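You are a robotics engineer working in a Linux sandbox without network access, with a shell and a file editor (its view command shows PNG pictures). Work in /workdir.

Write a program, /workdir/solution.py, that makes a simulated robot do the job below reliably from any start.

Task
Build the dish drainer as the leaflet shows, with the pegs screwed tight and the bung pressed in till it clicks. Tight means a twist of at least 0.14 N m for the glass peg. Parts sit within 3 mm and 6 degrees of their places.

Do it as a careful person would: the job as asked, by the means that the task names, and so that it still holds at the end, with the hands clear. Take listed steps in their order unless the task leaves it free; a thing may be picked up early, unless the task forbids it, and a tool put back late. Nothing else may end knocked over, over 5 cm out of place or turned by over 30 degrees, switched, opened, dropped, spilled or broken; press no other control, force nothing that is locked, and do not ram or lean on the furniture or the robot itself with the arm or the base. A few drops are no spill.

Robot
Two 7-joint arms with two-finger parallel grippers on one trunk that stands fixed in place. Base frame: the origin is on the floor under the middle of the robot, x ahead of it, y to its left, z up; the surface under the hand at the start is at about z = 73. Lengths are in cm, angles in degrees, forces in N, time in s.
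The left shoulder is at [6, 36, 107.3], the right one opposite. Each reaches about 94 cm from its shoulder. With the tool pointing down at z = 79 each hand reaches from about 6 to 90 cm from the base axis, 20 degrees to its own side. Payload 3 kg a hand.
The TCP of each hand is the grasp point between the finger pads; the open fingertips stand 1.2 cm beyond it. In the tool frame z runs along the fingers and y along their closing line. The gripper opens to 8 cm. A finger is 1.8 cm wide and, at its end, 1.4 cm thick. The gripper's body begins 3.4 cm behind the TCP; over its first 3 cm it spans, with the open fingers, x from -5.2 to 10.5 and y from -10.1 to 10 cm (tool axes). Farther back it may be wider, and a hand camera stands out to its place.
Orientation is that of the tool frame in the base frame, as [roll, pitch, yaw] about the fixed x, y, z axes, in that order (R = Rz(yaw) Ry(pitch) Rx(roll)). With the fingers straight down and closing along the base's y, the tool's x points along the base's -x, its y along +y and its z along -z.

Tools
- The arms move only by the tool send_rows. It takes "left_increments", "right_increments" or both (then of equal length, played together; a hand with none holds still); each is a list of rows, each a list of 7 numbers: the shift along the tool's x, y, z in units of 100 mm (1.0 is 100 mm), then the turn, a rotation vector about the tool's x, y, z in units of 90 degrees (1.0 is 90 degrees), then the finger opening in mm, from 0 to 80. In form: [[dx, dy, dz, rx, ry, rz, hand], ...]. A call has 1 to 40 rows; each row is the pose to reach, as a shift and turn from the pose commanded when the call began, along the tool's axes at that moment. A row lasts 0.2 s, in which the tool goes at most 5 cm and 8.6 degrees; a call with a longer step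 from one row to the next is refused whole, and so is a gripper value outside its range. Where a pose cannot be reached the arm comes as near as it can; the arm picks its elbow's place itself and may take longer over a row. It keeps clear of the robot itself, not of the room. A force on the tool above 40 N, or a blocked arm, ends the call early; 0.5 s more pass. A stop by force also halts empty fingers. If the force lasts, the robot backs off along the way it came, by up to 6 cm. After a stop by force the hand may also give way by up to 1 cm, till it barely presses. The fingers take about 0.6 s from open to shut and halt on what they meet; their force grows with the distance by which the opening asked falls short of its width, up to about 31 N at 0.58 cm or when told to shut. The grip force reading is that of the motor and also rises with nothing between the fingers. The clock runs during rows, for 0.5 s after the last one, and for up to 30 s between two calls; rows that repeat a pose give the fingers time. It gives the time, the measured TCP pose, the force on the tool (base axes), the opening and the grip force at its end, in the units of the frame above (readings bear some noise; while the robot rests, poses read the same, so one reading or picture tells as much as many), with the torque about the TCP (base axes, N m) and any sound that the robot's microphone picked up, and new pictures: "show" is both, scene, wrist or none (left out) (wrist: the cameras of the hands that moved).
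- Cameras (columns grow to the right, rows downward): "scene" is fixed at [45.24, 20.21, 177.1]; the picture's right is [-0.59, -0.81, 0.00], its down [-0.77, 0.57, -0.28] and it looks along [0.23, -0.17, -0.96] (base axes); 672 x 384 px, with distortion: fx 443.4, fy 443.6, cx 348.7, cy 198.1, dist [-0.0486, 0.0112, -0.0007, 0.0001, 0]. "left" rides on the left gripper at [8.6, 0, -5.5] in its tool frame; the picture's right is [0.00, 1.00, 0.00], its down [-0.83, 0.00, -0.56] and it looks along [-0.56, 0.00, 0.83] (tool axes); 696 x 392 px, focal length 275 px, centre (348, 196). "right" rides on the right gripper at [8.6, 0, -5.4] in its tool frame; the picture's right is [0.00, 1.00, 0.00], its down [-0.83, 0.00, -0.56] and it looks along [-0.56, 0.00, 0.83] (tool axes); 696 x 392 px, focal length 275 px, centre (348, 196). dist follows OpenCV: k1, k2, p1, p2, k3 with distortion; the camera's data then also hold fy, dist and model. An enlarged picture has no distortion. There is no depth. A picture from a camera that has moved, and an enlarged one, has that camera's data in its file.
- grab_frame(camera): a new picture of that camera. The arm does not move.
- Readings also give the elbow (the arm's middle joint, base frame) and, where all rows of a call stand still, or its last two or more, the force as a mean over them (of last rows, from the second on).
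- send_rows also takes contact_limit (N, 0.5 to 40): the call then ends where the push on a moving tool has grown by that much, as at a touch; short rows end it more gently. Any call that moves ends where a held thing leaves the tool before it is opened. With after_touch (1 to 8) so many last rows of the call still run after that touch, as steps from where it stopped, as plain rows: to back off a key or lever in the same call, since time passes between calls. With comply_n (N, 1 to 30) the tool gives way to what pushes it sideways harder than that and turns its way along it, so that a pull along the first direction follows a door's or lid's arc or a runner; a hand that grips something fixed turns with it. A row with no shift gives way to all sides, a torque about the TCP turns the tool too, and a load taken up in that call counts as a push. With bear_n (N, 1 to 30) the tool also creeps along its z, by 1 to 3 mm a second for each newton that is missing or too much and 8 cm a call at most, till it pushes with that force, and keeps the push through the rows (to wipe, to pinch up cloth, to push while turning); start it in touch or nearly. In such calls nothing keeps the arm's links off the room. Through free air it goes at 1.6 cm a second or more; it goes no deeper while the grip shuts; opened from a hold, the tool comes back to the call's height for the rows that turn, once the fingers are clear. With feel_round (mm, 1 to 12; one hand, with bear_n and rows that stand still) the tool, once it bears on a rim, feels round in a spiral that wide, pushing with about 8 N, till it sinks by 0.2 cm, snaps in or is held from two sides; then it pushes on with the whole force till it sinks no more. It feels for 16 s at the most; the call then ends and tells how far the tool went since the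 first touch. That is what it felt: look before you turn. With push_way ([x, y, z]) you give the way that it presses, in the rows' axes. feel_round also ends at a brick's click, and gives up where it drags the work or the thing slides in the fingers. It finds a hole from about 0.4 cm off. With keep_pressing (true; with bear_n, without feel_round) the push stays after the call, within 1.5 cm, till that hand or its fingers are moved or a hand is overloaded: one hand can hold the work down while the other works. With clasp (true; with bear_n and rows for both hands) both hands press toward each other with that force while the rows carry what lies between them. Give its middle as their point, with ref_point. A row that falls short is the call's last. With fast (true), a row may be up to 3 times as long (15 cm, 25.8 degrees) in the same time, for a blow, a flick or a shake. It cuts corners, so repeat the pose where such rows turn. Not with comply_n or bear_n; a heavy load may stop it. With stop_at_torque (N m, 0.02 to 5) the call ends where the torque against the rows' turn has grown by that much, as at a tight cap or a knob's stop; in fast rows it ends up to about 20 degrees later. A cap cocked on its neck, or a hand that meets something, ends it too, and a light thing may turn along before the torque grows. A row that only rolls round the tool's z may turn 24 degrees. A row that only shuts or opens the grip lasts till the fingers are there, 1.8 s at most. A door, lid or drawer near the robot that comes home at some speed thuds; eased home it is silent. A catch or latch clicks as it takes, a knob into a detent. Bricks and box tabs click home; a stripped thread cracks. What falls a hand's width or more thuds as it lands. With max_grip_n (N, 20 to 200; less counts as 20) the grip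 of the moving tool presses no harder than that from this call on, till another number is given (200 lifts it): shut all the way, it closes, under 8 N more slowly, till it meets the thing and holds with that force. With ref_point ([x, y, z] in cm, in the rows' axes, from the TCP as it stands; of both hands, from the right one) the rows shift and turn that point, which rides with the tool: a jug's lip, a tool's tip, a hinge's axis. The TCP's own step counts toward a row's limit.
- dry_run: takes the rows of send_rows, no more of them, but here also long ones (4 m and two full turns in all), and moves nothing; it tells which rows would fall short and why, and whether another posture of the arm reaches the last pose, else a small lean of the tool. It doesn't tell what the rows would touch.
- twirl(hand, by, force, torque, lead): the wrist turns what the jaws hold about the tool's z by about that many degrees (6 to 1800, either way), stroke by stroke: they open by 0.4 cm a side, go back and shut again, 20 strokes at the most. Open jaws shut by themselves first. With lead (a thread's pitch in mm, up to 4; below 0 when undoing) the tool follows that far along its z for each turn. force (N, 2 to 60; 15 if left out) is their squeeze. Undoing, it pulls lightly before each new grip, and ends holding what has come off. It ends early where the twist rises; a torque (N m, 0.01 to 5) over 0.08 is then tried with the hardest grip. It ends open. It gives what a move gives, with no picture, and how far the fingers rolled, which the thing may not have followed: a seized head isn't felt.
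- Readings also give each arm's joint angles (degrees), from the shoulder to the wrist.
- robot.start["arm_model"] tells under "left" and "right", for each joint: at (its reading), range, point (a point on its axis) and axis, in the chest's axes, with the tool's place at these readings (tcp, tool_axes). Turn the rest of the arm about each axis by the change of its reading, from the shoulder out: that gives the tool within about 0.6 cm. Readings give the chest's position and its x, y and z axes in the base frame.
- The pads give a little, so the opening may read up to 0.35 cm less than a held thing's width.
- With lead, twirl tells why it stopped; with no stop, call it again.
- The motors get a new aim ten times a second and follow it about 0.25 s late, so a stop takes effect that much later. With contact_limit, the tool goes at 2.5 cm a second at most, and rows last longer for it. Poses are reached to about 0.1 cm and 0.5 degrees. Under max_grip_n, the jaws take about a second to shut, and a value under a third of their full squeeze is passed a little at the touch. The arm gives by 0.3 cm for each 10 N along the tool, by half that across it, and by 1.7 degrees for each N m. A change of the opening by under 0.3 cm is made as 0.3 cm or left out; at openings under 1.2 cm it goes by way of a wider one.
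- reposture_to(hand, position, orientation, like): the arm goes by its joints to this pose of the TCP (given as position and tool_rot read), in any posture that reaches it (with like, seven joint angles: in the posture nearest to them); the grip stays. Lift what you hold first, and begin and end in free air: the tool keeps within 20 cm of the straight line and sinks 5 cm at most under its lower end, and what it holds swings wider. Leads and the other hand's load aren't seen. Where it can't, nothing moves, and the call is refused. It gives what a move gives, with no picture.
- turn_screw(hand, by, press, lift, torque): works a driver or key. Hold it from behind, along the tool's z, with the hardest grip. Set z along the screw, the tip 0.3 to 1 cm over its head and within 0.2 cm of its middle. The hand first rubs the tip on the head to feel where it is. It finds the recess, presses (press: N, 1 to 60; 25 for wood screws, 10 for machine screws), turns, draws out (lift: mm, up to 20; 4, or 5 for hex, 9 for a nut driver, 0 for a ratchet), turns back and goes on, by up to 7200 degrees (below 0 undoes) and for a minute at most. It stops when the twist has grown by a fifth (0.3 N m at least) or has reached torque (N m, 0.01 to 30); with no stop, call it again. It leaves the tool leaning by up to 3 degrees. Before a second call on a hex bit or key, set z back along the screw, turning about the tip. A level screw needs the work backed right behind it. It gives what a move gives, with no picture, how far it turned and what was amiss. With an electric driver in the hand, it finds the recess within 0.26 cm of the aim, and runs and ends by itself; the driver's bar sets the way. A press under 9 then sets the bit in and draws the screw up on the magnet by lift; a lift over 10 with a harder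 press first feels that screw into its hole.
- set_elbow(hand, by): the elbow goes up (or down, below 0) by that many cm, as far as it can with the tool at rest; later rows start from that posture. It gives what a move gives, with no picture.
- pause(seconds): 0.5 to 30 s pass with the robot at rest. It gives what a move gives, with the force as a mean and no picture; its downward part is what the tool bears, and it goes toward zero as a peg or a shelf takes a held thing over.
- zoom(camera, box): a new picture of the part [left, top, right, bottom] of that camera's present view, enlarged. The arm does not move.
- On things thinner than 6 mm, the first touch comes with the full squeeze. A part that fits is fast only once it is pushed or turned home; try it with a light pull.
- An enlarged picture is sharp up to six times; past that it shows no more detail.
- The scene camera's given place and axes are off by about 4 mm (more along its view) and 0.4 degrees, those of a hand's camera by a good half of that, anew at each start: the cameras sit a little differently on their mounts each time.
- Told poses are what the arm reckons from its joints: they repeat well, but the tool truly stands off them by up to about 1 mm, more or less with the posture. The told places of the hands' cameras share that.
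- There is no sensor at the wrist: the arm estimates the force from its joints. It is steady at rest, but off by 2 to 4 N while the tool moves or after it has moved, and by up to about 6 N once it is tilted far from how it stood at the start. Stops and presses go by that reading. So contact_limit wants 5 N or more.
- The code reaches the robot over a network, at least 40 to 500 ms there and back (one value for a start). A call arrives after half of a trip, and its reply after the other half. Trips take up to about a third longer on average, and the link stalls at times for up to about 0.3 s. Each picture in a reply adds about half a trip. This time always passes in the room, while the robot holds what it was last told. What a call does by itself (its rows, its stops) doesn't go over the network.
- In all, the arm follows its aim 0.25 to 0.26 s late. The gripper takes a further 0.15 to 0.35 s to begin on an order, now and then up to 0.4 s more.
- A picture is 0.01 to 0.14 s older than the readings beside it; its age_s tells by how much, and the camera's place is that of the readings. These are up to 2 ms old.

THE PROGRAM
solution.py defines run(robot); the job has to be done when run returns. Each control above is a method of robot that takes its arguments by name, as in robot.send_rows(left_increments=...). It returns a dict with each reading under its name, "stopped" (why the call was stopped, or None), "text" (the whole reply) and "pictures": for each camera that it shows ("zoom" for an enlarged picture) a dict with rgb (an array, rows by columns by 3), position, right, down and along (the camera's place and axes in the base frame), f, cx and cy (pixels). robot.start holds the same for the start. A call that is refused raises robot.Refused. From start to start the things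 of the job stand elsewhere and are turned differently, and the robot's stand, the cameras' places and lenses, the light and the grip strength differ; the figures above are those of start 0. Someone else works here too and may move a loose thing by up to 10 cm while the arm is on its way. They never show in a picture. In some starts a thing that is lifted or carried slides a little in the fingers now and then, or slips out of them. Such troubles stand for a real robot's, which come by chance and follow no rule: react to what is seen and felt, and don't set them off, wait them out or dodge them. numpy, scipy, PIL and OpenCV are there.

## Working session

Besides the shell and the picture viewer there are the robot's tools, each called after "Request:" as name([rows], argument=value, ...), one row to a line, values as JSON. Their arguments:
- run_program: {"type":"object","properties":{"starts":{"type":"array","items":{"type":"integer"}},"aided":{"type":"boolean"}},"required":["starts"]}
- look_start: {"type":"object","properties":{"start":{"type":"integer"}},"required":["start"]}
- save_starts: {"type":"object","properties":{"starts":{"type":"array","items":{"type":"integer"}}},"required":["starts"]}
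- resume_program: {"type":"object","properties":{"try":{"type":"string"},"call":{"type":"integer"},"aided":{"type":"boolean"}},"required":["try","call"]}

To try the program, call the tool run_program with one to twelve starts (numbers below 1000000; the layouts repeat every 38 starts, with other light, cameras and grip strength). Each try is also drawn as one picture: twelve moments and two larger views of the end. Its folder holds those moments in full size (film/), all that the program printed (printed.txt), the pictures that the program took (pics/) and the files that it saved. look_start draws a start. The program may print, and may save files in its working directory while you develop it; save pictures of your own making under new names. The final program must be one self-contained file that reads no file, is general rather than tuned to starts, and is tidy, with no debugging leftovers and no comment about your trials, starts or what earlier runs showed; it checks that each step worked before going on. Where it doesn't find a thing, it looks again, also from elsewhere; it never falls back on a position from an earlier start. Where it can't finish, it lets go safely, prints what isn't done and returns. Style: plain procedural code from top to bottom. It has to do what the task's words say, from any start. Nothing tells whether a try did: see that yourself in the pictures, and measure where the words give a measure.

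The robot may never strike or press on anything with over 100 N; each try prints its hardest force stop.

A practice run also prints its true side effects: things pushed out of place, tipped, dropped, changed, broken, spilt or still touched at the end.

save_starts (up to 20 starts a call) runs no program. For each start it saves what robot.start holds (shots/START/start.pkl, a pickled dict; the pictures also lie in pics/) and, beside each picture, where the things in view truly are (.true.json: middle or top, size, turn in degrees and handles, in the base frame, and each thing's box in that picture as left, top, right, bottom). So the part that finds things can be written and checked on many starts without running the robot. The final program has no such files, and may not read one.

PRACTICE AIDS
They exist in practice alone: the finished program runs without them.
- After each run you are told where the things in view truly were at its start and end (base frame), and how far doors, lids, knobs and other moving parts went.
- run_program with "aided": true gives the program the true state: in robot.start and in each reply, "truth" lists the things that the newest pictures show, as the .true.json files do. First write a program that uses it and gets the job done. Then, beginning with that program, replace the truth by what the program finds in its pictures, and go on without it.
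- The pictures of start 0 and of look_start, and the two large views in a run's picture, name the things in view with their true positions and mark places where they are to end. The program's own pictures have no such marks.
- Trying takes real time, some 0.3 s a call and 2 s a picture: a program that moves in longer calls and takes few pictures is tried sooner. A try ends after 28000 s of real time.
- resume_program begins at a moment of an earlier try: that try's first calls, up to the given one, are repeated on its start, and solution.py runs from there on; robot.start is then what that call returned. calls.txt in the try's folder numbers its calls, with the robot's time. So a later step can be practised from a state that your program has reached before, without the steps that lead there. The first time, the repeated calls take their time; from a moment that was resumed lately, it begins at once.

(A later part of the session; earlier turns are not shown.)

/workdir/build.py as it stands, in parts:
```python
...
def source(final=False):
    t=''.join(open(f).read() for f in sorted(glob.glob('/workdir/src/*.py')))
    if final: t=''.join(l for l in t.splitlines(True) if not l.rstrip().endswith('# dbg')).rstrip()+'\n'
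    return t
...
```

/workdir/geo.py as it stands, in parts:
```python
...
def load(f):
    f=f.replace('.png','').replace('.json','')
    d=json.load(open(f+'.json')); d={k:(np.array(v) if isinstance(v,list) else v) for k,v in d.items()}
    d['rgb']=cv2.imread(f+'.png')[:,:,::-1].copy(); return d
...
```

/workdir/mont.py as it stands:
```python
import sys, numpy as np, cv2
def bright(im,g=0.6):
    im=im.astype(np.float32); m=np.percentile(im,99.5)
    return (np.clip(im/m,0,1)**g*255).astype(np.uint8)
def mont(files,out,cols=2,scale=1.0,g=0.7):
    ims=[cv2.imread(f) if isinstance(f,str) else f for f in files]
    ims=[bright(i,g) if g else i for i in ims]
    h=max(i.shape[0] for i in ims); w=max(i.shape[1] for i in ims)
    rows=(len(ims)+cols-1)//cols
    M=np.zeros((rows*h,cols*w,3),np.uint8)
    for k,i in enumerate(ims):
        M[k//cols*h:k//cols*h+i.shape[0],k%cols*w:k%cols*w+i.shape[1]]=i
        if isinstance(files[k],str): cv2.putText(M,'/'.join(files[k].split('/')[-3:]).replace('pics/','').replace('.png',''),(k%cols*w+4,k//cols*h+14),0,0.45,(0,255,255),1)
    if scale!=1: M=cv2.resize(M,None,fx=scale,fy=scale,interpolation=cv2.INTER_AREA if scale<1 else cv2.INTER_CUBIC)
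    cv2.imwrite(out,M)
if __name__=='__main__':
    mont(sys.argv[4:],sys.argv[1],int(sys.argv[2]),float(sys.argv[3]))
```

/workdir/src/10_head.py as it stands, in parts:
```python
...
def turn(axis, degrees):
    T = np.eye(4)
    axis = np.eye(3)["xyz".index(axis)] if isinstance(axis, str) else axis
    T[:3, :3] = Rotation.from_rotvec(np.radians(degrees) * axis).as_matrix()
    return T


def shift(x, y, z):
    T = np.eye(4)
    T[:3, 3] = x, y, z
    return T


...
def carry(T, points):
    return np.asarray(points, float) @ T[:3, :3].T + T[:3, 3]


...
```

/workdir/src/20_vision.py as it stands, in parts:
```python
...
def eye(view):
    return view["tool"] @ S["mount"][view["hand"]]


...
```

Request:
run_program(starts=[0,2,3,5,6,8,10,12,13,15,18,19], aided=true)

```text
start 0: the program ran to its end; ended at 99 s after 71 calls; force stops 1, the hardest at 40 N; side effects: none; picture: runs/007_start0/film.png
truly, at the start (base frame, cm): beech rail middle [72.5, -22.7, 75.0], turned 0.0 degrees; beech rail middle [80.1, -30.2, 75.0], turned 5.0 degrees; plate hoop middle [79.5, 32.9, 78.8], turned -90.0 degrees; plate hoop middle [79.5, 29.7, 78.8], turned -90.0 degrees; plate hoop middle [79.5, 26.5, 78.8], turned -90.0 degrees; plate hoop middle [79.5, 23.3, 78.8], turned -90.0 degrees; plate hoop middle [79.5, 20.1, 78.8], turned -90.0 degrees; cutlery holder middle [61.3, 32.1, 78.5], turned -29.0 degrees; cutlery divider middle [64.2, 21.3, 79.2], turned -90.0 degrees; glass peg middle [61.0, -35.0, 78.3], turned 90.0 degrees; glass peg middle [66.8, -35.0, 78.3], turned 90.0 degrees; glass peg middle [72.6, -35.0, 78.3], turned 90.0 degrees; glass peg middle [78.4, -35.0, 78.3], turned 90.0 degrees; drain bung middle [75.4, -38.7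, 75.1], turned 101.0 degrees; drainer base middle [71.5, -1.5, 76.2], turned -90.0 degrees; grey parts board middle [72.5, -1.5, 74.8], turned -90.0 degrees
truly, at the end (base frame, cm): beech rail middle [72.5, -22.7, 75.0], turned 0.0 degrees; beech rail middle [80.1, -30.2, 75.0], turned 5.0 degrees; plate hoop middle [79.5, 32.9, 78.8], turned -90.0 degrees; plate hoop middle [79.5, 29.7, 78.8], turned -90.0 degrees; plate hoop middle [79.5, 26.5, 78.8], turned -90.0 degrees; plate hoop middle [79.5, 23.3, 78.8], turned -90.0 degrees; plate hoop middle [79.5, 20.1, 78.8], turned -90.0 degrees; cutlery holder middle [61.3, 32.1, 78.5], turned -29.0 degrees; cutlery divider middle [64.2, 21.3, 79.2], turned -90.0 degrees; glass peg middle [61.0, -35.0, 78.3], turned 90.0 degrees; glass peg middle [66.8, -35.0, 78.3], turned 90.0 degrees; glass peg middle [72.6, -35.0, 78.3], turned 90.0 degrees; glass peg middle [78.4, -35.0, 78.3], turned 90.0 degrees; drain bung middle [75.4, -38.7, 75.1], turned 101.0 degrees; drainer base middle [71.5, -1.5, 76.2], turned -90.0 degrees; grey parts board middle [72.5, -1.5, 74.8], turned -90.0 degrees
wall 1798362949.813031
90 -40 0 1.519999999999996
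90 -50 0 1.4699999999999989
90 -60 0 2.260000000000005
90 -70 0 3.3900000000000006
90 30 0 1.519999999999996
90 40 0 2.3599999999999994
90 50 0 6.980000000000004
0 0 20 2.0600000000000023
0 0 35 2.519999999999996
0 0 -35 2.510000000000005
wall 1798363094.217076

start 2: the program ran to its end; ended at 48 s after 41 calls; force stops 0; side effects: none; picture: runs/007_start2/film.png
truly, at the start (base frame, cm): beech rail middle [77.5, -17.7, 75.0], turned 0.0 degrees; beech rail middle [77.5, -23.5, 75.0], turned 0.0 degrees; plate hoop middle [84.5, 37.9, 78.8], turned -90.0 degrees; plate hoop middle [84.5, 34.7, 78.8], turned -90.0 degrees; plate hoop middle [84.5, 31.5, 78.8], turned -90.0 degrees; plate hoop middle [84.5, 28.3, 78.8], turned -90.0 degrees; plate hoop middle [84.5, 25.1, 78.8], turned -90.0 degrees; cutlery holder middle [70.2, 38.6, 78.5], turned 152.0 degrees; cutlery divider middle [69.2, 26.3, 79.2], turned -90.0 degrees; glass peg middle [66.0, -30.0, 78.3], turned 90.0 degrees; glass peg middle [71.8, -30.0, 78.3], turned 90.0 degrees; glass peg middle [77.6, -30.0, 78.3], turned 90.0 degrees; glass peg middle [83.4, -30.0, 78.3], turned 90.0 degrees; drain bung middle [92.0, -30.6, 75.1], turned -76.0 degrees; bottle pump middle [65.0, 77.0, 79.6], turned 0.0 degrees
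truly, at the end (base frame, cm): beech rail middle [77.5, -17.7, 75.0], turned 0.0 degrees; beech rail middle [77.5, -23.5, 75.0], turned 0.0 degrees; plate hoop middle [84.5, 37.9, 78.8], turned -90.0 degrees; plate hoop middle [84.5, 34.7, 78.8], turned -90.0 degrees; plate hoop middle [84.5, 31.5, 78.8], turned -90.0 degrees; plate hoop middle [84.5, 28.3, 78.8], turned -90.0 degrees; plate hoop middle [84.5, 25.1, 78.8], turned -90.0 degrees; cutlery holder middle [70.2, 38.6, 78.5], turned 152.0 degrees; cutlery divider middle [69.2, 26.3, 79.2], turned -90.0 degrees; glass peg middle [66.0, -30.0, 78.3], turned 90.0 degrees; glass peg middle [71.8, -30.0, 78.3], turned 90.0 degrees; glass peg middle [77.6, -30.0, 78.3], turned 90.0 degrees; glass peg middle [83.4, -30.0, 78.3], turned 90.0 degrees; drain bung middle [92.0, -30.6, 75.1], turned -76.0 degrees; bottle pump middle [65.0, 77.0, 79.6], turned 0.0 degrees
wall 1798362988.2297812
wall 1798363060.4410298

start 3: the program ran to its end; ended at 39 s after 41 calls; force stops 1, the hardest at 40 N; side effects: none; picture: runs/007_start3/film.png
truly, at the start (base frame, cm): beech rail middle [67.5, -12.7, 75.0], turned 0.0 degrees; beech rail middle [67.5, -18.5, 75.0], turned 0.0 degrees; plate hoop middle [74.5, 42.9, 78.8], turned -90.0 degrees; plate hoop middle [74.5, 39.7, 78.8], turned -90.0 degrees; plate hoop middle [74.5, 36.5, 78.8], turned -90.0 degrees; plate hoop middle [74.5, 33.3, 78.8], turned -90.0 degrees; plate hoop middle [74.5, 30.1, 78.8], turned -90.0 degrees; cutlery holder middle [61.9, 41.6, 78.5], turned 1.0 degrees; cutlery divider middle [59.2, 31.3, 79.2], turned -90.0 degrees; glass peg middle [56.0, -25.0, 78.3], turned 90.0 degrees; glass peg middle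 [61.8, -25.0, 78.3], turned 90.0 degrees; glass peg middle [67.6, -25.0, 78.3], turned 90.0 degrees; glass peg middle [73.4, -25.0, 78.3], turned 90.0 degrees; drain bung middle [77.4, -23.6, 75.1], turned 1.0 degrees; grey parts board middle [67.5, 8.5, 74.8], turned -90.0 degrees; drainer base middle [66.5, 8.5, 76.2], turned -90.0 degrees
truly, at the end (base frame, cm): beech rail middle [67.5, -12.7, 75.0], turned 0.0 degrees; beech rail middle [67.5, -18.5, 75.0], turned 0.0 degrees; plate hoop middle [74.5, 42.9, 78.8], turned -90.0 degrees; plate hoop middle [74.5, 39.7, 78.8], turned -90.0 degrees; plate hoop middle [74.5, 36.5, 78.8], turned -90.0 degrees; plate hoop middle [74.5, 33.3, 78.8], turned -90.0 degrees; plate hoop middle [74.5, 30.1, 78.8], turned -90.0 degrees; cutlery holder middle [61.9, 41.6, 78.5], turned 1.0 degrees; cutlery divider middle [59.2, 31.3, 79.2], turned -90.0 degrees; glass peg middle [56.0, -25.0, 78.3], turned 90.0 degrees; glass peg middle [61.8, -25.0, 78.3], turned 90.0 degrees; glass peg middle [67.6, -25.0, 78.3], turned 90.0 degrees; glass peg middle [73.4, -25.0, 78.3], turned 90.0 degrees; drain bung middle [77.4, -23.6, 75.1], turned 1.0 degrees
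wall 1798362988.2076602
wall 1798363053.1868048

start 5: the program ran to its end; ended at 33 s after 41 calls; force stops 0; side effects: none; picture: runs/007_start5/film.png
truly, at the start (base frame, cm): beech rail middle [67.5, -27.7, 75.0], turned 0.0 degrees; beech rail middle [67.5, -33.5, 75.0], turned 0.0 degrees; plate hoop middle [74.5, 27.9, 78.8], turned -90.0 degrees; plate hoop middle [74.5, 24.7, 78.8], turned -90.0 degrees; plate hoop middle [74.5, 21.5, 78.8], turned -90.0 degrees; plate hoop middle [74.5, 18.3, 78.8], turned -90.0 degrees; plate hoop middle [74.5, 15.1, 78.8], turned -90.0 degrees; cutlery holder middle [62.4, 32.8, 78.3], turned 155.0 degrees; cutlery divider middle [59.2, 16.3, 79.2], turned -90.0 degrees; glass peg middle [56.0, -40.0, 78.3], turned 90.0 degrees; glass peg middle [61.8, -40.0, 78.3], turned 90.0 degrees; glass peg middle [67.6, -40.0, 78.3], turned 90.0 degrees; glass peg middle [73.4, -40.0, 78.3], turned 90.0 degrees; drain bung middle [83.4, -39.9, 74.2], turned 109.0 degrees; bottle pump middle [55.1, 67.0, 79.6], turned 0.0 degrees; palm brush middle [63.0, 67.5, 77.4], turned 90.0 degrees
truly, at the end (base frame, cm): beech rail middle [67.5, -27.7, 75.0], turned 0.0 degrees; beech rail middle [67.5, -33.5, 75.0], turned 0.0 degrees; plate hoop middle [74.5, 27.9, 78.8], turned -90.0 degrees; plate hoop middle [74.5, 24.7, 78.8], turned -90.0 degrees; plate hoop middle [74.5, 21.5, 78.8], turned -90.0 degrees; plate hoop middle [74.5, 18.3, 78.8], turned -90.0 degrees; plate hoop middle [74.5, 15.1, 78.8], turned -90.0 degrees; cutlery holder middle [62.4, 32.8, 78.3], turned 155.0 degrees; cutlery divider middle [59.2, 16.3, 79.2], turned -90.0 degrees; glass peg middle [56.0, -40.0, 78.3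], turned 90.0 degrees; glass peg middle [61.8, -40.0, 78.3], turned 90.0 degrees; glass peg middle [67.6, -40.0, 78.3], turned 90.0 degrees; glass peg middle [73.4, -40.0, 78.3], turned 90.0 degrees; drain bung middle [83.4, -39.9, 74.2], turned 109.0 degrees; bottle pump middle [55.1, 67.0, 79.6], turned 0.0 degrees; palm brush middle [63.0, 67.5, 77.4], turned 90.0 degrees
wall 1798362920.7593853
wall 1798362983.692819

start 6: the program ran to its end; ended at 42 s after 41 calls; force stops 0; side effects: none; picture: runs/007_start6/film.png
truly, at the start (base frame, cm): beech rail middle [67.5, -17.7, 75.0], turned 0.0 degrees; beech rail middle [67.5, -23.5, 75.0], turned 0.0 degrees; plate hoop middle [74.5, 37.9, 78.8], turned -90.0 degrees; plate hoop middle [74.5, 34.7, 78.8], turned -90.0 degrees; plate hoop middle [74.5, 31.5, 78.8], turned -90.0 degrees; plate hoop middle [74.5, 28.3, 78.8], turned -90.0 degrees; plate hoop middle [74.5, 25.1, 78.8], turned -90.0 degrees; cutlery holder middle [55.1, 36.3, 78.5], turned 63.0 degrees; cutlery divider middle [59.2, 26.3, 79.2], turned -90.0 degrees; glass peg middle [56.0, -30.0, 78.3], turned 90.0 degrees; glass peg middle [61.8, -30.0, 78.3], turned 90.0 degrees; glass peg middle [67.6, -30.0, 78.3], turned 90.0 degrees; glass peg middle [73.4, -30.0, 78.3], turned 90.0 degrees; drain bung middle [84.4, -22.6, 74.2], turned -94.0 degrees; drainer base middle [66.5, 3.5, 76.2], turned -90.0 degrees; grey parts board middle [67.5, 3.5, 74.8], turned -90.0 degrees
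truly, at the end (base frame, cm): beech rail middle [67.5, -17.7, 75.0], turned 0.0 degrees; beech rail middle [67.5, -23.5, 75.0], turned 0.0 degrees; plate hoop middle [74.5, 37.9, 78.8], turned -90.0 degrees; plate hoop middle [74.5, 34.7, 78.8], turned -90.0 degrees; plate hoop middle [74.5, 31.5, 78.8], turned -90.0 degrees; plate hoop middle [74.5, 28.3, 78.8], turned -90.0 degrees; plate hoop middle [74.5, 25.1, 78.8], turned -90.0 degrees; cutlery holder middle [55.1, 36.3, 78.5], turned 63.0 degrees; cutlery divider middle [59.2, 26.3, 79.2], turned -90.0 degrees; glass peg middle [56.0, -30.0, 78.3], turned 90.0 degrees; glass peg middle [61.8, -30.0, 78.3], turned 90.0 degrees; glass peg middle [67.6, -30.0, 78.3], turned 90.0 degrees; glass peg middle [73.4, -30.0, 78.3], turned 90.0 degrees; drain bung middle [84.4, -22.6, 74.2], turned -94.0 degrees
wall 1798362951.0722759
wall 1798363022.3475678

start 8: the program ran to its end; ended at 37 s after 41 calls; force stops 0; side effects: none; picture: runs/007_start8/film.png
truly, at the start (base frame, cm): beech rail middle [67.5, -27.7, 75.0], turned 0.0 degrees; beech rail middle [57.6, -47.1, 74.1], turned -3.0 degrees; plate hoop middle [74.5, 27.9, 78.8], turned -90.0 degrees; plate hoop middle [74.5, 24.7, 78.8], turned -90.0 degrees; plate hoop middle [74.5, 21.5, 78.8], turned -90.0 degrees; plate hoop middle [74.5, 18.3, 78.8], turned -90.0 degrees; plate hoop middle [74.5, 15.1, 78.8], turned -90.0 degrees; cutlery holder middle [53.0, 26.7, 78.5], turned -156.0 degrees; cutlery divider middle [59.2, 16.3, 79.2], turned -90.0 degrees; glass peg middle [56.0, -40.0, 78.3], turned 90.0 degrees; glass peg middle [61.8, -40.0, 78.3], turned 90.0 degrees; glass peg middle [67.6, -40.0, 78.3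], turned 90.0 degrees; glass peg middle [73.4, -40.0, 78.3], turned 90.0 degrees; drain bung middle [84.1, -46.6, 74.2], turned -144.0 degrees; grey parts board middle [67.5, -6.5, 74.8], turned -90.0 degrees; drainer base middle [66.5, -6.5, 76.2], turned -90.0 degrees
truly, at the end (base frame, cm): beech rail middle [67.5, -27.7, 75.0], turned 0.0 degrees; beech rail middle [57.6, -47.1, 74.1], turned -3.0 degrees; plate hoop middle [74.5, 27.9, 78.8], turned -90.0 degrees; plate hoop middle [74.5, 24.7, 78.8], turned -90.0 degrees; plate hoop middle [74.5, 21.5, 78.8], turned -90.0 degrees; plate hoop middle [74.5, 18.3, 78.8], turned -90.0 degrees; plate hoop middle [74.5, 15.1, 78.8], turned -90.0 degrees; cutlery holder middle [53.0, 26.7, 78.5], turned -156.0 degrees; cutlery divider middle [59.2, 16.3, 79.2], turned -90.0 degrees; glass peg middle [56.0, -40.0, 78.3], turned 90.0 degrees; glass peg middle [61.8, -40.0, 78.3], turned 90.0 degrees; glass peg middle [67.6, -40.0, 78.3], turned 90.0 degrees; glass peg middle [73.4, -40.0, 78.3], turned 90.0 degrees; drain bung middle [84.1, -46.6, 74.2], turned -144.0 degrees; bottle pump middle [55.1, 67.0, 79.6], turned 0.0 degrees; palm brush middle [63.0, 67.5, 77.4], turned 90.0 degrees
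wall 1798362990.5780785
wall 1798363051.846602

start 10: the program ran to its end; ended at 35 s after 41 calls; force stops 0; side effects: none; picture: runs/007_start10/film.png
truly, at the start (base frame, cm): beech rail middle [70.9, -23.2, 75.0], turned -177.0 degrees; beech rail middle [73.6, -29.2, 75.0], turned -173.0 degrees; plate hoop middle [74.5, 32.9, 78.8], turned -90.0 degrees; plate hoop middle [74.5, 29.7, 78.8], turned -90.0 degrees; plate hoop middle [74.5, 26.5, 78.8], turned -90.0 degrees; plate hoop middle [74.5, 23.3, 78.8], turned -90.0 degrees; plate hoop middle [74.5, 20.1, 78.8], turned -90.0 degrees; cutlery holder middle [55.4, 31.6, 78.5], turned -172.0 degrees; cutlery divider middle [59.2, 21.3, 79.2], turned -90.0 degrees; glass peg middle [56.0, -35.0, 78.3], turned 90.0 degrees; glass peg middle [61.8, -35.0, 78.3], turned 90.0 degrees; glass peg middle [67.6, -35.0, 78.3], turned 90.0 degrees; glass peg middle [73.4, -35.0, 78.3], turned 90.0 degrees; drain bung middle [79.3, -35.0, 75.2], turned 90.0 degrees; bottle pump middle [55.1, 72.0, 79.6], turned 0.0 degrees; palm brush middle [63.0, 72.5, 77.4], turned 90.0 degrees
truly, at the end (base frame, cm): beech rail middle [70.9, -23.2, 75.0], turned -177.0 degrees; beech rail middle [73.6, -29.2, 75.0], turned -173.0 degrees; plate hoop middle [74.5, 32.9, 78.8], turned -90.0 degrees; plate hoop middle [74.5, 29.7, 78.8], turned -90.0 degrees; plate hoop middle [74.5, 26.5, 78.8], turned -90.0 degrees; plate hoop middle [74.5, 23.3, 78.8], turned -90.0 degrees; plate hoop middle [74.5, 20.1, 78.8], turned -90.0 degrees; cutlery holder middle [55.4, 31.6, 78.5], turned -172.0 degrees; cutlery divider middle [59.2, 21.3, 79.2], turned -90.0 degrees; glass peg middle [56.0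, -35.0, 78.3], turned 90.0 degrees; glass peg middle [61.8, -35.0, 78.3], turned 90.0 degrees; glass peg middle [67.6, -35.0, 78.3], turned 90.0 degrees; glass peg middle [73.4, -35.0, 78.3], turned 90.0 degrees; drain bung middle [79.3, -35.0, 75.2], turned 90.0 degrees; bottle pump middle [55.1, 72.0, 79.6], turned 0.0 degrees; palm brush middle [63.0, 72.5, 77.4], turned 90.0 degrees
wall 1798362952.4810941
wall 1798363019.328448

start 12: the program ran to its end; ended at 52 s after 41 calls; force stops 1, the hardest at 40 N; side effects: none; picture: runs/007_start12/film.png
truly, at the start (base frame, cm): beech rail middle [77.5, -12.7, 75.0], turned 0.0 degrees; beech rail middle [87.7, -18.6, 75.0], turned 2.0 degrees; plate hoop middle [84.5, 42.9, 78.8], turned -90.0 degrees; plate hoop middle [84.5, 39.7, 78.8], turned -90.0 degrees; plate hoop middle [84.5, 36.5, 78.8], turned -90.0 degrees; plate hoop middle [84.5, 33.3, 78.8], turned -90.0 degrees; plate hoop middle [84.5, 30.1, 78.8], turned -90.0 degrees; cutlery holder middle [71.3, 42.2, 78.5], turned -108.0 degrees; cutlery divider middle [69.2, 31.3, 79.2], turned -90.0 degrees; glass peg middle [66.0, -25.0, 78.3], turned 90.0 degrees; glass peg middle [71.8, -25.0, 78.3], turned 90.0 degrees; glass peg middle [77.6, -25.0, 78.3], turned 90.0 degrees; glass peg middle [83.4, -25.0, 78.3], turned 90.0 degrees; drain bung middle [90.8, -29.1, 75.1], turned -104.0 degrees; drainer base middle [76.5, 8.5, 76.2], turned -90.0 degrees; grey parts board middle [77.5, 8.5, 74.8], turned -90.0 degrees
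truly, at the end (base frame, cm): beech rail middle [77.5, -12.7, 75.0], turned 0.0 degrees; beech rail middle [87.7, -18.6, 75.0], turned 2.0 degrees; plate hoop middle [84.5, 42.9, 78.8], turned -90.0 degrees; plate hoop middle [84.5, 39.7, 78.8], turned -90.0 degrees; plate hoop middle [84.5, 36.5, 78.8], turned -90.0 degrees; plate hoop middle [84.5, 33.3, 78.8], turned -90.0 degrees; plate hoop middle [84.5, 30.1, 78.8], turned -90.0 degrees; cutlery holder middle [71.3, 42.2, 78.5], turned -108.0 degrees; cutlery divider middle [69.2, 31.3, 79.2], turned -90.0 degrees; glass peg middle [66.0, -25.0, 78.3], turned 90.0 degrees; glass peg middle [71.8, -25.0, 78.3], turned 90.0 degrees; glass peg middle [77.6, -25.0, 78.3], turned 90.0 degrees; glass peg middle [83.4, -25.0, 78.3], turned 90.0 degrees; drain bung middle [90.8, -29.1, 75.1], turned -104.0 degrees
wall 1798362920.6880805
wall 1798363005.7900732

start 13: the program ran to its end; ended at 34 s after 41 calls; force stops 0; side effects: none; picture: runs/007_start13/film.png
truly, at the start (base frame, cm): beech rail middle [62.1, -18.3, 75.0], turned -175.0 degrees; beech rail middle [67.5, -23.5, 75.0], turned 0.0 degrees; plate hoop middle [74.5, 37.9, 78.8], turned -90.0 degrees; plate hoop middle [74.5, 34.7, 78.8], turned -90.0 degrees; plate hoop middle [74.5, 31.5, 78.8], turned -90.0 degrees; plate hoop middle [74.5, 28.3, 78.8], turned -90.0 degrees; plate hoop middle [74.5, 25.1, 78.8], turned -90.0 degrees; cutlery holder middle [54.7, 34.6, 78.5], turned 75.0 degrees; cutlery divider middle [59.2, 26.3, 79.2], turned -90.0 degrees; glass peg middle [56.0, -30.0, 78.3], turned 90.0 degrees; glass peg middle [61.8, -30.0, 78.3], turned 90.0 degrees; glass peg middle [67.6, -30.0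, 78.3], turned 90.0 degrees; glass peg middle [73.4, -30.0, 78.3], turned 90.0 degrees; drain bung middle [81.6, -38.3, 74.1], turned 100.0 degrees; grey parts board middle [67.5, 3.5, 74.8], turned -90.0 degrees; drainer base middle [66.5, 3.5, 76.2], turned -90.0 degrees
truly, at the end (base frame, cm): beech rail middle [62.1, -18.3, 75.0], turned -175.0 degrees; beech rail middle [67.5, -23.5, 75.0], turned 0.0 degrees; plate hoop middle [74.5, 37.9, 78.8], turned -90.0 degrees; plate hoop middle [74.5, 34.7, 78.8], turned -90.0 degrees; plate hoop middle [74.5, 31.5, 78.8], turned -90.0 degrees; plate hoop middle [74.5, 28.3, 78.8], turned -90.0 degrees; plate hoop middle [74.5, 25.1, 78.8], turned -90.0 degrees; cutlery holder middle [54.7, 34.6, 78.5], turned 75.0 degrees; cutlery divider middle [59.2, 26.3, 79.2], turned -90.0 degrees; glass peg middle [56.0, -30.0, 78.3], turned 90.0 degrees; glass peg middle [61.8, -30.0, 78.3], turned 90.0 degrees; glass peg middle [67.6, -30.0, 78.3], turned 90.0 degrees; glass peg middle [73.4, -30.0, 78.3], turned 90.0 degrees; drain bung middle [81.6, -38.3, 74.1], turned 100.0 degrees; palm brush middle [63.0, 77.5, 77.4], turned 90.0 degrees
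wall 1798362986.8627062
wall 1798363047.391876

start 15: the program ran to its end; ended at 44 s after 41 calls; force stops 0; side effects: none; picture: runs/007_start15/film.png
truly, at the start (base frame, cm): beech rail middle [77.5, -27.7, 75.0], turned 0.0 degrees; beech rail middle [77.5, -33.5, 75.0], turned 0.0 degrees; plate hoop middle [84.5, 27.9, 78.8], turned -90.0 degrees; plate hoop middle [84.5, 24.7, 78.8], turned -90.0 degrees; plate hoop middle [84.5, 21.5, 78.8], turned -90.0 degrees; plate hoop middle [84.5, 18.3, 78.8], turned -90.0 degrees; plate hoop middle [84.5, 15.1, 78.8], turned -90.0 degrees; cutlery holder middle [61.1, 30.0, 78.3], turned -159.0 degrees; cutlery divider middle [69.2, 16.3, 79.2], turned -90.0 degrees; glass peg middle [66.0, -40.0, 78.3], turned 90.0 degrees; glass peg middle [71.8, -40.0, 78.3], turned 90.0 degrees; glass peg middle [77.6, -40.0, 78.3], turned 90.0 degrees; glass peg middle [83.4, -40.0, 78.3], turned 90.0 degrees; drain bung middle [78.0, -47.0, 74.2], turned 1.0 degrees; bottle pump middle [65.1, 67.0, 79.6], turned 0.0 degrees; palm brush middle [73.0, 67.5, 77.4], turned 90.0 degrees
truly, at the end (base frame, cm): beech rail middle [77.5, -27.7, 75.0], turned 0.0 degrees; beech rail middle [77.5, -33.5, 75.0], turned 0.0 degrees; plate hoop middle [84.5, 27.9, 78.8], turned -90.0 degrees; plate hoop middle [84.5, 24.7, 78.8], turned -90.0 degrees; plate hoop middle [84.5, 21.5, 78.8], turned -90.0 degrees; plate hoop middle [84.5, 18.3, 78.8], turned -90.0 degrees; plate hoop middle [84.5, 15.1, 78.8], turned -90.0 degrees; cutlery holder middle [61.1, 30.0, 78.3], turned -159.0 degrees; cutlery divider middle [69.2, 16.3, 79.2], turned -90.0 degrees; glass peg middle [66.0, -40.0, 78.3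], turned 90.0 degrees; glass peg middle [71.8, -40.0, 78.3], turned 90.0 degrees; glass peg middle [77.6, -40.0, 78.3], turned 90.0 degrees; glass peg middle [83.4, -40.0, 78.3], turned 90.0 degrees; drain bung middle [78.0, -47.0, 74.2], turned 1.0 degrees; bottle pump middle [65.1, 67.0, 79.6], turned 0.0 degrees; palm brush middle [73.0, 67.5, 77.4], turned 90.0 degrees
wall 1798362920.668467
wall 1798362995.587971

start 18: the program ran to its end; ended at 44 s after 41 calls; force stops 0; side effects: none; picture: runs/007_start18/film.png
truly, at the start (base frame, cm): beech rail middle [67.5, -27.7, 75.0], turned 0.0 degrees; beech rail middle [67.5, -33.5, 75.0], turned 0.0 degrees; plate hoop middle [74.5, 27.9, 78.8], turned -90.0 degrees; plate hoop middle [74.5, 24.7, 78.8], turned -90.0 degrees; plate hoop middle [74.5, 21.5, 78.8], turned -90.0 degrees; plate hoop middle [74.5, 18.3, 78.8], turned -90.0 degrees; plate hoop middle [74.5, 15.1, 78.8], turned -90.0 degrees; cutlery holder middle [55.3, 26.0, 78.5], turned -113.0 degrees; cutlery divider middle [59.2, 16.3, 79.2], turned -90.0 degrees; glass peg middle [56.0, -40.0, 78.3], turned 90.0 degrees; glass peg middle [61.8, -40.0, 78.3], turned 90.0 degrees; glass peg middle [67.6, -40.0, 78.3], turned 90.0 degrees; glass peg middle [73.4, -40.0, 78.3], turned 90.0 degrees; drain bung middle [74.6, -47.0, 74.2], turned 0.0 degrees; grey parts board middle [67.5, -6.5, 74.8], turned -90.0 degrees; drainer base middle [66.5, -6.5, 76.2], turned -90.0 degrees
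truly, at the end (base frame, cm): beech rail middle [67.5, -27.7, 75.0], turned 0.0 degrees; beech rail middle [67.5, -33.5, 75.0], turned 0.0 degrees; plate hoop middle [74.5, 27.9, 78.8], turned -90.0 degrees; plate hoop middle [74.5, 24.7, 78.8], turned -90.0 degrees; plate hoop middle [74.5, 21.5, 78.8], turned -90.0 degrees; plate hoop middle [74.5, 18.3, 78.8], turned -90.0 degrees; plate hoop middle [74.5, 15.1, 78.8], turned -90.0 degrees; cutlery holder middle [55.3, 26.0, 78.5], turned -113.0 degrees; cutlery divider middle [59.2, 16.3, 79.2], turned -90.0 degrees; glass peg middle [56.0, -40.0, 78.3], turned 90.0 degrees; glass peg middle [61.8, -40.0, 78.3], turned 90.0 degrees; glass peg middle [67.6, -40.0, 78.3], turned 90.0 degrees; glass peg middle [73.4, -40.0, 78.3], turned 90.0 degrees; drain bung middle [74.6, -47.0, 74.2], turned 0.0 degrees; small wooden board middle [63.5, 74.5, 77.1], turned -90.0 degrees
wall 1798362920.6862488
wall 1798362995.5258443

start 19: the program ran to its end; ended at 49 s after 41 calls; force stops 0; side effects: none; picture: runs/007_start19/film.png
truly, at the start (base frame, cm): beech rail middle [77.5, -17.7, 75.0], turned 0.0 degrees; beech rail middle [77.5, -23.5, 75.0], turned 0.0 degrees; plate hoop middle [84.5, 37.9, 78.8], turned -90.0 degrees; plate hoop middle [84.5, 34.7, 78.8], turned -90.0 degrees; plate hoop middle [84.5, 31.5, 78.8], turned -90.0 degrees; plate hoop middle [84.5, 28.3, 78.8], turned -90.0 degrees; plate hoop middle [84.5, 25.1, 78.8], turned -90.0 degrees; cutlery holder middle [68.0, 40.0, 78.5], turned -85.0 degrees; cutlery divider middle [69.2, 26.3, 79.2], turned -90.0 degrees; glass peg middle [66.0, -30.0, 78.3], turned 90.0 degrees; glass peg middle [71.8,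 -30.0, 78.3], turned 90.0 degrees; glass peg middle [77.6, -30.0, 78.3], turned 90.0 degrees; glass peg middle [83.4, -30.0, 78.3], turned 90.0 degrees; drain bung middle [93.2, -37.0, 74.2], turned 17.0 degrees; drainer base middle [76.5, 3.5, 76.2], turned -90.0 degrees; grey parts board middle [77.5, 3.5, 74.8], turned -90.0 degrees
truly, at the end (base frame, cm): beech rail middle [77.5, -17.7, 75.0], turned 0.0 degrees; beech rail middle [77.5, -23.5, 75.0], turned 0.0 degrees; plate hoop middle [84.5, 37.9, 78.8], turned -90.0 degrees; plate hoop middle [84.5, 34.7, 78.8], turned -90.0 degrees; plate hoop middle [84.5, 31.5, 78.8], turned -90.0 degrees; plate hoop middle [84.5, 28.3, 78.8], turned -90.0 degrees; plate hoop middle [84.5, 25.1, 78.8], turned -90.0 degrees; cutlery holder middle [68.0, 40.0, 78.5], turned -85.0 degrees; cutlery divider middle [69.2, 26.3, 79.2], turned -90.0 degrees; glass peg middle [66.0, -30.0, 78.3], turned 90.0 degrees; glass peg middle [71.8, -30.0, 78.3], turned 90.0 degrees; glass peg middle [77.6, -30.0, 78.3], turned 90.0 degrees; glass peg middle [83.4, -30.0, 78.3], turned 90.0 degrees; drain bung middle [93.2, -37.0, 74.2], turned 17.0 degrees; bottle pump middle [65.1, 77.0, 79.6], turned 0.0 degrees
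wall 1798362951.6739259
wall 1798363029.3665514
```

```bash
cd /workdir && grep -h -i -E "stop|short|reach" runs/007_start{0,3,12}/log.txt | grep -v "contact_limit" | cut -c1-420; grep -h calibrated runs/007_*/log.txt | cut -c1-150; grep -A3 "plan 90 50" runs/007_start0/log.txt | cut -c1-330;  grep -A2 "plan 90 40" runs/007_start0/log.txt | cut -c1-330; head -12 runs/007_start12/log.txt | cut -c1-200
```

```text
72.4 #59    r 2 [ 47.55 -25.06  82.02] tilt40 e [ 0.02 -0.06  0.02] [-0.2  0.   0. ] F [ 1.3  0.1 -2.6] T [0.4  0.2  0.08] w 2.37 q [  65.  150.   25.   18. -119.]  stops so far: 1, the hardest at 40 N
75.4 #60    r 2 [ 47.48 -24.84  82.04] tilt43 e [-0.05  0.16  0.04] [-6.6 -0.4  0.6] F [ 1.3  1.1 -1.7] T [-0.13  0.23 -0.06] w 2.37 q [  65.  149.   32.   20. -126.] {'fast': True} the right forearm leant on something, up to 64 N | hardest press of base, trunk or arm so far: 62 N | stops so far: 2, the hardest at 40 N | stopped in row 2 (right hand): the arm was blocked (forearm on something outside); the commanded 
80.2 #62    r 1 [ 47.59 -24.69  80.69] tilt47 e [ 0.06  0.31 -1.31] [-3.3 -0.2  0.8] F [ 2.6  0.8 -1.6] T [-0.05  0.53  0.17] w 2.37 q [  61.  147.   38.   22. -133.]  the right forearm leant on something, up to 39 N | hardest press of base, trunk or arm so far: 62 N | stops so far: 4, the hardest at 40 N | stopped in row 1 (right hand): the arm was blocked (forearm on something outside); the commanded pose is now th
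82.2 #63    r 7 [ 47.59 -24.97  81.97] tilt20 e [ 0.06  0.03 -0.03] [ 0.1 -0.1 -0.2] F [ 1.8  1.5 -0.5] T [-0.01  0.14 -0.17] w 2.37 q [ 36. 150.  39.  18. -26.] {'fast': True} hardest press of base, trunk or arm so far: 62 N | stops so far: 4, the hardest at 40 N
87.1 #65    r 2 [ 47.52 -24.96  81.95] tilt20 e [-0.01  0.04 -0.05] [-0.1  0.2  0.1] F [ 1.7  1.4 -1.3] T [-0.08  0.34 -0.14] w 2.37 q [ 35. 150.  38.  18. -26.]  hardest press of base, trunk or arm so far: 62 N | stops so far: 4, the hardest at 40 N
88.1 #66    r 2 [ 47.55 -24.91  82.03] tilt35 e [0.02 0.09 0.03] [0.1 0.1 0.2] F [ 1.2  2.  -2.5] T [0.02 0.22 0.11] w 2.37 q [ 43. 147.  56.  28. -47.] {'fast': True} hardest press of base, trunk or arm so far: 62 N | stops so far: 4, the hardest at 40 N
92.8 #68    r 2 [ 47.53 -25.    81.96] tilt35 e [ 0.    0.   -0.04] [ 0.1 -0.1  0. ] F [ 2.3 -0.4 -2.1] T [0.07 0.33 0.06] w 2.37 q [ 43. 147.  57.  27. -48.]  hardest press of base, trunk or arm so far: 62 N | stops so far: 4, the hardest at 40 N
94.8 #69    r 5 [ 47.61 -25.03  81.97] tilt35 e [ 0.08 -0.03 -0.03] [ 0.1 -0.2 -0.1] F [-0.3 -1.8  0.8] T [ 0.41 -0.09  0.19] w 2.37 q [ -4. 138. -42.  48.  60.] {'fast': True} hardest press of base, trunk or arm so far: 62 N | stops so far: 4, the hardest at 40 N
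99.3 #71    r 2 [ 47.51 -25.01  81.92] tilt35 e [-0.02 -0.01 -0.08] [0.  0.  0.2] F [-0.4  1.1 -0.9] T [0.13 0.09 0.07] w 2.37 q [ -4. 138. -42.  48.  60.]  hardest press of base, trunk or arm so far: 62 N | stops so far: 4, the hardest at 40 N
20.9 #22    r 6 [ 47.1  -44.82 102.4 ] tilt1 e [ 1.1   1.18 -0.6 ] [ 0.2 -1.1 -0.6] F [ 1.8 -0.7 -1.2] T [0.23 0.11 0.11] w 7.99 q [-16. 147.  -6.  52.  -7.] {'fast': True} stops so far: 1, the hardest at 40 N | stopped in row 6 (right hand): the force on the tool passed its limit at 40 N (the readings are from after the stop); the commanded pose is now the measured one
23.0 #23    l 6 [60.17 13.66 89.17] tilt8 e [ 0.05 -0.07  0.01] [-0.   0.   0.2] F [0.2 2.6 2. ] T [-0.36  0.16 -0.01] w 7.99 q [  9. 123. -16.  33.  61.] {'fast': True} stops so far: 1, the hardest at 40 N
24.5 #25    l 3 [59.86 12.58 92.49] tilt0 e [ 0.06 -0.09  0.01] [-0.   0.   0.2] F [-0.9  0.3  0.9] T [-0.1  -0.03 -0.23] w 7.99 q [ 17. 118.  -8.  44.  29.] {'fast': True} stops so far: 1, the hardest at 40 N
26.8 #29    l 4 [63.63 16.67 93.34] tilt10 e [ 0.09 -0.05 -0.03] [-0.2  0.2 -0. ] F [-1.   1.5 -0.9] T [-0.2  -0.17  0.09] w 7.99 q [ 20. 104. -12.  62.  -8.] {'fast': True} stops so far: 1, the hardest at 40 N
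28.5 #31    l 1 [63.63 16.66 93.35] tilt10 e [ 0.09 -0.06 -0.02] [-0.2  0.1  0. ] F [-1.1  1.4 -0.9] T [-0.2  -0.17  0.08] w 4.01 q [ 20. 104. -12.  62.  -8.]  stops so far: 1, the hardest at 40 N
31.1 #33    l 5 [ 56.45  29.1  100.16] tilt0 e [ 0.05 -0.1  -0.  ] [0.  0.1 0.1] F [-0.3 -0.3  1.6] T [0.12 0.06 0.1 ] w 7.99 q [ 11. 131.   0.  50.  43.] {'fast': True} stops so far: 1, the hardest at 40 N
33.2 #35    l 5 [ 56.82  44.37 100.15] tilt0 e [ 0.02 -0.05 -0.01] [-0.1 -0.1  0. ] F [0.1 1.7 0.5] T [-0.08 -0.03  0.07] w 7.99 q [  1. 130.   0.  50. -44.] {'fast': True} stops so far: 1, the hardest at 40 N
35.1 #37    l 5 [56.05 30.98 94.27] tilt0 e [ 0.12 -0.09  0.03] [ 0.2  0.1 -0.1] F [-1.3  2.   0.6] T [-0.28 -0.14  0.04] w 7.99 q [  8. 136.  -1.  41.  41.] {'fast': True} stops so far: 1, the hardest at 40 N
37.1 #39    l 5 [56.4  38.45 94.23] tilt0 e [ 0.07 -0.09 -0.01] [-0.2  0.1 -0. ] F [-1.1  1.6  0.7] T [-0.24 -0.28  0.11] w 7.99 q [  5. 135.  -0.  42. -38.] {'fast': True} stops so far: 1, the hardest at 40 N
38.8 #41    l 3 [ 46.02  45.95 102.97] tilt0 e [ 0.02 -0.05 -0.03] [-0.3 -0.1  0.1] F [-0.2  2.9  1.3] T [-0.26 -0.02  0.06] w 7.99 q [  1. 147.   1.  54. -14.] {'fast': True} stops so far: 1, the hardest at 40 N
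28.8 #22    r 7 [ 47.79 -44.96 102.24] tilt1 e [ 1.79  1.04 -0.76] [-0.3 -1.4 -0.7] F [ 0.8  1.1 -1.5] T [-0.24  0.07 -0.09] w 8.0 q [-16. 146.  -7.  51.  -6.] {'fast': True} stops so far: 1, the hardest at 40 N | stopped in row 7 (right hand): the force on the tool passed its limit at 40 N (the readings are from after the stop); the commanded pose is now the measured one
30.9 #23    l 6 [70.03 13.42 89.06] tilt8 e [-0.09 -0.14 -0.09] [-0.2  0.4 -0. ] F [-1.5  0.4 -0.3] T [-0.15 -0.22  0.04] w 8.0 q [  5. 102. -12.  41.  54.] {'fast': True} stops so far: 1, the hardest at 40 N
33.0 #25    l 3 [69.7  12.38 92.52] tilt0 e [-0.02 -0.12  0.06] [ 0.1 -0.1  0. ] F [-0.2  0.   0.5] T [-0.02  0.16 -0.16] w 8.0 q [13. 96. -9. 53. 26.] {'fast': True} stops so far: 1, the hardest at 40 N
36.5 #29    l 4 [73.39 16.55 93.39] tilt10 e [ 0.01 -0.06  0.02] [-0.3 -0.1  0. ] F [-0.7  0.9  0.4] T [-0.18 -0.08 -0.14] w 8.0 q [ 16.  76. -14.  73. -11.] {'fast': True} stops so far: 1, the hardest at 40 N
38.8 #31    l 1 [73.39 16.53 93.4 ] tilt10 e [ 0.01 -0.08  0.03] [-0.3 -0.1  0.1] F [-0.7  0.8  0.3] T [-0.17 -0.06 -0.15] w 4.0 q [ 16.  76. -14.  73. -11.]  stops so far: 1, the hardest at 40 N
42.0 #33    l 5 [ 66.79  29.1  100.2 ] tilt0 e [-0.02 -0.04  0.02] [-0.2  0.3  0.1] F [-0.2 -0.2  0.3] T [ 0.    0.07 -0.04] w 8.0 q [  6. 109.  -1.  56.  42.] {'fast': True} stops so far: 1, the hardest at 40 N
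44.5 #35    l 5 [ 66.82  43.86 100.14] tilt1 e [ 0.03 -0.04 -0.04] [-0.5  0.2 -0.2] F [-1.4 -0.4 -0.6] T [-0.02 -0.13  0.01] w 8.0 q [  8. 109.  -2.  56. -41.] {'fast': True} stops so far: 1, the hardest at 40 N
47.0 #37    l 5 [66.29 30.88 94.25] tilt0 e [-0.02 -0.1  -0.01] [ 0.1  0.2 -0. ] F [ 0.4 -0.3  0.3] T [0.02 0.12 0.  ] w 8.0 q [  3. 114.  -1.  48.  41.] {'fast': True} stops so far: 1, the hardest at 40 N
49.6 #39    l 5 [66.24 38.01 94.24] tilt0 e [-0.07 -0.06 -0.02] [-0.1  0.4  0.1] F [-0.5 -1.1  0.1] T [ 0.15 -0.08  0.01] w 8.0 q [ 10. 114.  -4.  48. -34.] {'fast': True} stops so far: 1, the hardest at 40 N
51.9 #41    l 4 [ 45.95  45.93 102.99] tilt0 e [-0.05 -0.07 -0.01] [-0.1  0.  -0. ] F [ 0.3  0.2 -1.2] T [ 0.02  0.16 -0.11] w 8.0 q [  4. 147.   2.  54. -15.] {'fast': True} stops so far: 1, the hardest at 40 N
9.2 #13 calibrated right [-0.3  -0.18  0.09  0.13 -0.15  0.06] base [71.51 -1.34 74.04  0.06 -0.15  0.11] 0.9927745664739884
24.4 #32 calibrated left [-0.04  0.21  0.21 -0.06  0.1  -0.24] base [71.53 -1.39 73.91  0.06 -0.14  0.13] 0.9784791965566715
9.3 #13 calibrated right [-0.4   0.02  0.03  0.23  0.07  0.16] base [66.47 -1.62 73.96 -0.09  0.12 -0.13] 0.9858757062146892
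25.5 #32 calibrated left [ 0.26  0.21  0.25  0.37  0.29 -0.01] base [66.43 -1.52 73.95 -0.09  0.11 -0.07] 0.9797101449275363
14.3 #13 calibrated right [-0.26  0.46  0.06  0.28 -0.06  0.14] base [76.4   8.55 73.98  0.16  0.49  0.04] 0.9831697054698457
38.8 #32 calibrated left [-0.05  0.09  0.17  0.33  0.01 -0.16] base [76.36  8.54 73.93  0.14  0.45  0.04] 0.9812138728323699
8.7 #13 calibrated right [ 0.03  0.13 -0.36  0.15 -0.1   0.18] base [66.43  3.53 73.98 -0.01  0.12 -0.04] 0.9943342776203966
25.1 #32 calibrated left [ 0.11 -0.02 -0.29  0.24 -0.24  0.11] base [66.47  3.48 73.94 -0.01  0.1   0.06] 0.9824817518248176
11.7 #13 calibrated right [-0.2   0.01  0.1   0.33  0.04  0.19] base [76.44 -6.45 73.97 -0.09  0.42 -0.07] 0.9886363636363636
31.1 #32 calibrated left [ 0.17  0.09 -0.46  0.33 -0.08  0.18] base [76.38 -6.44 73.99 -0.09  0.4  -0.01] 0.9782293178519593
12.7 #13 calibrated right [ 0.2  -0.22 -0.33  0.24 -0.05 -0.02] base [66.53 -6.61 74.03 -0.16  0.17 -0.38] 0.9842632331902719
33.2 #32 calibrated left [-0.07  0.12 -0.04  0.12  0.06 -0.06] base [66.39 -6.52 73.97 -0.14  0.16 -0.07] 0.9829302987197724
12.4 #13 calibrated right [ 0.2   0.11 -0.27 -0.03 -0.14  0.25] base [76.48  3.5  74.02 -0.09  0.06 -0.18] 0.990084985835694
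36.1 #32 calibrated left [-0.16  0.06 -0.11 -0.11  0.07 -0.1 ] base [76.45  3.48 73.98 -0.08  0.06  0.03] 0.9742489270386266
12.5 #13 calibrated right [ 0.12 -0.15  0.04  0.12 -0.01  0.12] base [76.54  3.5  73.94 -0.14 -0.15 -0.04] 0.9957203994293866
35.6 #32 calibrated left [ 0.02  0.23 -0.42  0.11 -0.2   0.19] base [76.51  3.54 73.9  -0.12 -0.14 -0.1 ] 0.9926144756277696
10.3 #13 calibrated right [-0.06  0.21 -0.05  0.07  0.12  0.22] base [66.45  8.56 73.97 -0.01  0.01  0.08] 0.9929873772791024
28.5 #32 calibrated left [-0.28  0.21  0.42 -0.06  0.07  0.14] base [66.49  8.52 73.96 -0.02  0.01  0.06] 0.9782608695652174
9.1 #13 calibrated right [ 0.27 -0.09 -0.15  0.07 -0.05 -0.21] base [66.56 -6.49 74.06 -0.05  0.1  -0.07] 0.9929378531073446
24.6 #32 calibrated left [-0.21  0.09 -0.15  0.16 -0.08 -0.09] base [66.46 -6.6  74.08 -0.05  0.09  0.01] 0.9809104258443465
11.2 #13 calibrated right [ 0.15 -0.3   0.21 -0.   -0.02  0.01] base [66.54  3.48 73.96 -0.02 -0.18 -0.08] 0.9913419913419913
30.8 #32 calibrated left [-0.1   0.02  0.27 -0.11 -0.04 -0.07] base [66.6   3.46 74.06 -0.02 -0.19  0.07] 0.9811046511627907
10.4 #13 calibrated right [ 0.03 -0.08 -0.08  0.12  0.23 -0.24] base [66.49 -6.4  73.98 -0.02  0.09 -0.01] 0.9914893617021276
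27.4 #32 calibrated left [0.12 0.04 0.07 0.16 0.08 0.1 ] base [66.5  -6.5  73.97 -0.02  0.09  0.03] 0.9796215429403202
72.4 #59 plan 90 50 0 (np.float64(37.925760401051335), np.float64(52.429296457607386), np.float64(107.5333178655111))
75.4 #60    r 2 [ 47.48 -24.84  82.04] tilt43 e [-0.05  0.16  0.04] [-6.6 -0.4  0.6] F [ 1.3  1.1 -1.7] T [-0.13  0.23 -0.06] w 2.37 q [  65.  149.   32.   20. -126.] {'fast': True} the right forearm leant on something, up to 64 N | hardest press of base, trunk or arm so far: 62 N | stops so far: 2, the hardest at 40 N | stopped
78.5 #61    r 3 [ 47.63 -24.82  79.98] tilt45 e [0.1  0.18 6.48] [-5.  -0.4  0.5] F [ 2.4  2.2 -0.5] T [-0.17  0.37  0.18] w 2.37 q [  60.  148.   33.   19. -130.] {'contact_limit': 6} the right forearm leant on something, up to 48 N | hardest press of base, trunk or arm so far: 62 N | stops so far: 3, the hardest at 40 N | stop
80.2 #62    r 1 [ 47.59 -24.69  80.69] tilt47 e [ 0.06  0.31 -1.31] [-3.3 -0.2  0.8] F [ 2.6  0.8 -1.6] T [-0.05  0.53  0.17] w 2.37 q [  61.  147.   38.   22. -133.]  the right forearm leant on something, up to 39 N | hardest press of base, trunk or arm so far: 62 N | stops so far: 4, the hardest at 40 N | stopped in row 1 (rig
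66.8 #56 plan 90 40 0 (np.float64(36.954353946414074), np.float64(42.273847856859796), np.float64(100.32827130398687))
67.8 #57    r 2 [ 47.49 -24.98  82.  ] tilt40 e [-0.04  0.02  0.  ] [-0.2 -0.3  0.1] F [ 1.5  0.8 -1.7] T [ 0.07  0.24 -0.14] w 2.37 q [  65.  150.   27.   18. -120.] {'fast': True} 
71.5 #58    r 3 [ 47.55 -24.97  75.36] tilt40 e [0.02 0.03 1.86] [-0.2 -0.3  0.1] F [-1.1  0.8  1.6] T [-0.51  0.33 -0.1 ] w 2.37 q [  53.  146.   23.   10. -123.] {'contact_limit': 6} stops so far: 1, the hardest at 40 N | stopped in row 3 (right hand): the force on the tool passed its limit at 40 N (the readings are from after
1.6 #1    l 4 [ 45.98  45.95 102.97] tilt0 e [-0.02 -0.05 -0.03] [-0.1 -0.1  0.1] F [-0.3 -0.8 -0.3] T [ 0.24 -0.01  0.01] w 8.0 q [ -8. 147.  -4.  54. -11.] {'fast': True} 
3.5 #2    r 4 [ 54.    -0.03 110.01] tilt0 e [ 0.   -0.03  0.01] [-0.  0.  0.] F [1.2 0.7 0.1] T [-0.08  0.07  0.04] w 8.0 q [ 14. 104.  -2.  68.  38.] {'fast': True} 
3.5 #3 pic right d0003 f275 w 8.0
3.5 #3 base [76.15  8.95 73.84  0.16  0.52 -0.54]
6.1 #4    r 4 [69.94  3.8  89.07] tilt8 e [-0.01 -0.03  0.04] [ 0.   0.  -0.1] F [0.8 1.5 0. ] T [-0.25  0.16 -0.11] w 8.0 q [  5.  77. -13.  53.  65.] {'fast': True} 
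6.1 #5 pic right d0005 f358 w 8.0
8.2 #6    r 3 [69.57  4.89 92.31] tilt0 e [-0.05 -0.07 -0.03] [ 0.  -0.3  0.2] F [-0.8  1.2 -0.2] T [-0.12  0.15 -0.07] w 8.0 q [ 13.  70. -11.  64.  38.] {'fast': True} 
8.2 #7 pic right d0007 f358 w 8.0
8.2 #8 pic right d0008 f981 w 8.0
8.2 #9 pic right d0009 f981 w 8.0
12.0 #10    r 4 [73.14  0.86 93.2 ] tilt10 e [-0.12 -0.1  -0.  ] [ 0.  -0.  -0.1] F [ 0.4  3.1 -0.9] T [-0.35  0.08 -0.07] w 8.0 q [ 14.  28. -14.  94.  -3.] {'fast': True} 
12.0 #11 pic right d0011 f358 w 8.0
```

```bash
cd /workdir
ls runs/007_start0/film; python3 - <<'E'
import pickle,build
exec(build.source())
st=pickle.load(open('shots/0/start.pkl','rb'))
m=st['arm_model']['right']
import re
def fk(q):
    T=np.eye(4); P=[]
    for i in range(7):
        p=np.array(m['point'][i]); P.append(carry(T,p)+[0,0,107.3])
        T=T@shift(*p)@turn(np.array(m['axis'][i]),q[i]-m['at'][i])@shift(*-p)
    return np.array(P),carry(T,m['tcp'])+[0,0,107.3]
from scipy.optimize import least_squares
r=least_squares(lambda x:fk([x[0],x[1],65,149,32,20,-126])[1]-[47.48,-24.84,82.04],[-50,30]); print(r.x,r.fun); print(fk([*r.x,65,149,32,20,-126]))
E
python3 mont.py v/a.png 3 0.6 $(ls runs/007_start0/film/*.png | sed -n 7,12p)
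```

```text
00_0s.png
01_11s.png
02_18s.png
03_29s.png
04_34s.png
05_46s.png
06_53s.png
07_66s.png
08_71s.png
09_86s.png
10_92s.png
11_99s.png
[-67.48  40.11] [ 0.22  0.06 -0.13]
(array([[  6.  , -36.  , 107.3 ],
       [  6.  , -36.  , 107.3 ],
       [ 13.8 , -54.81, 131.47],
       [ 21.73, -54.41, 129.22],
       [ 40.46, -36.04,  99.99],
       [ 40.46, -36.04,  99.99],
       [ 47.57, -32.04,  88.79]]), array([ 47.7 , -24.78,  81.91]))
```

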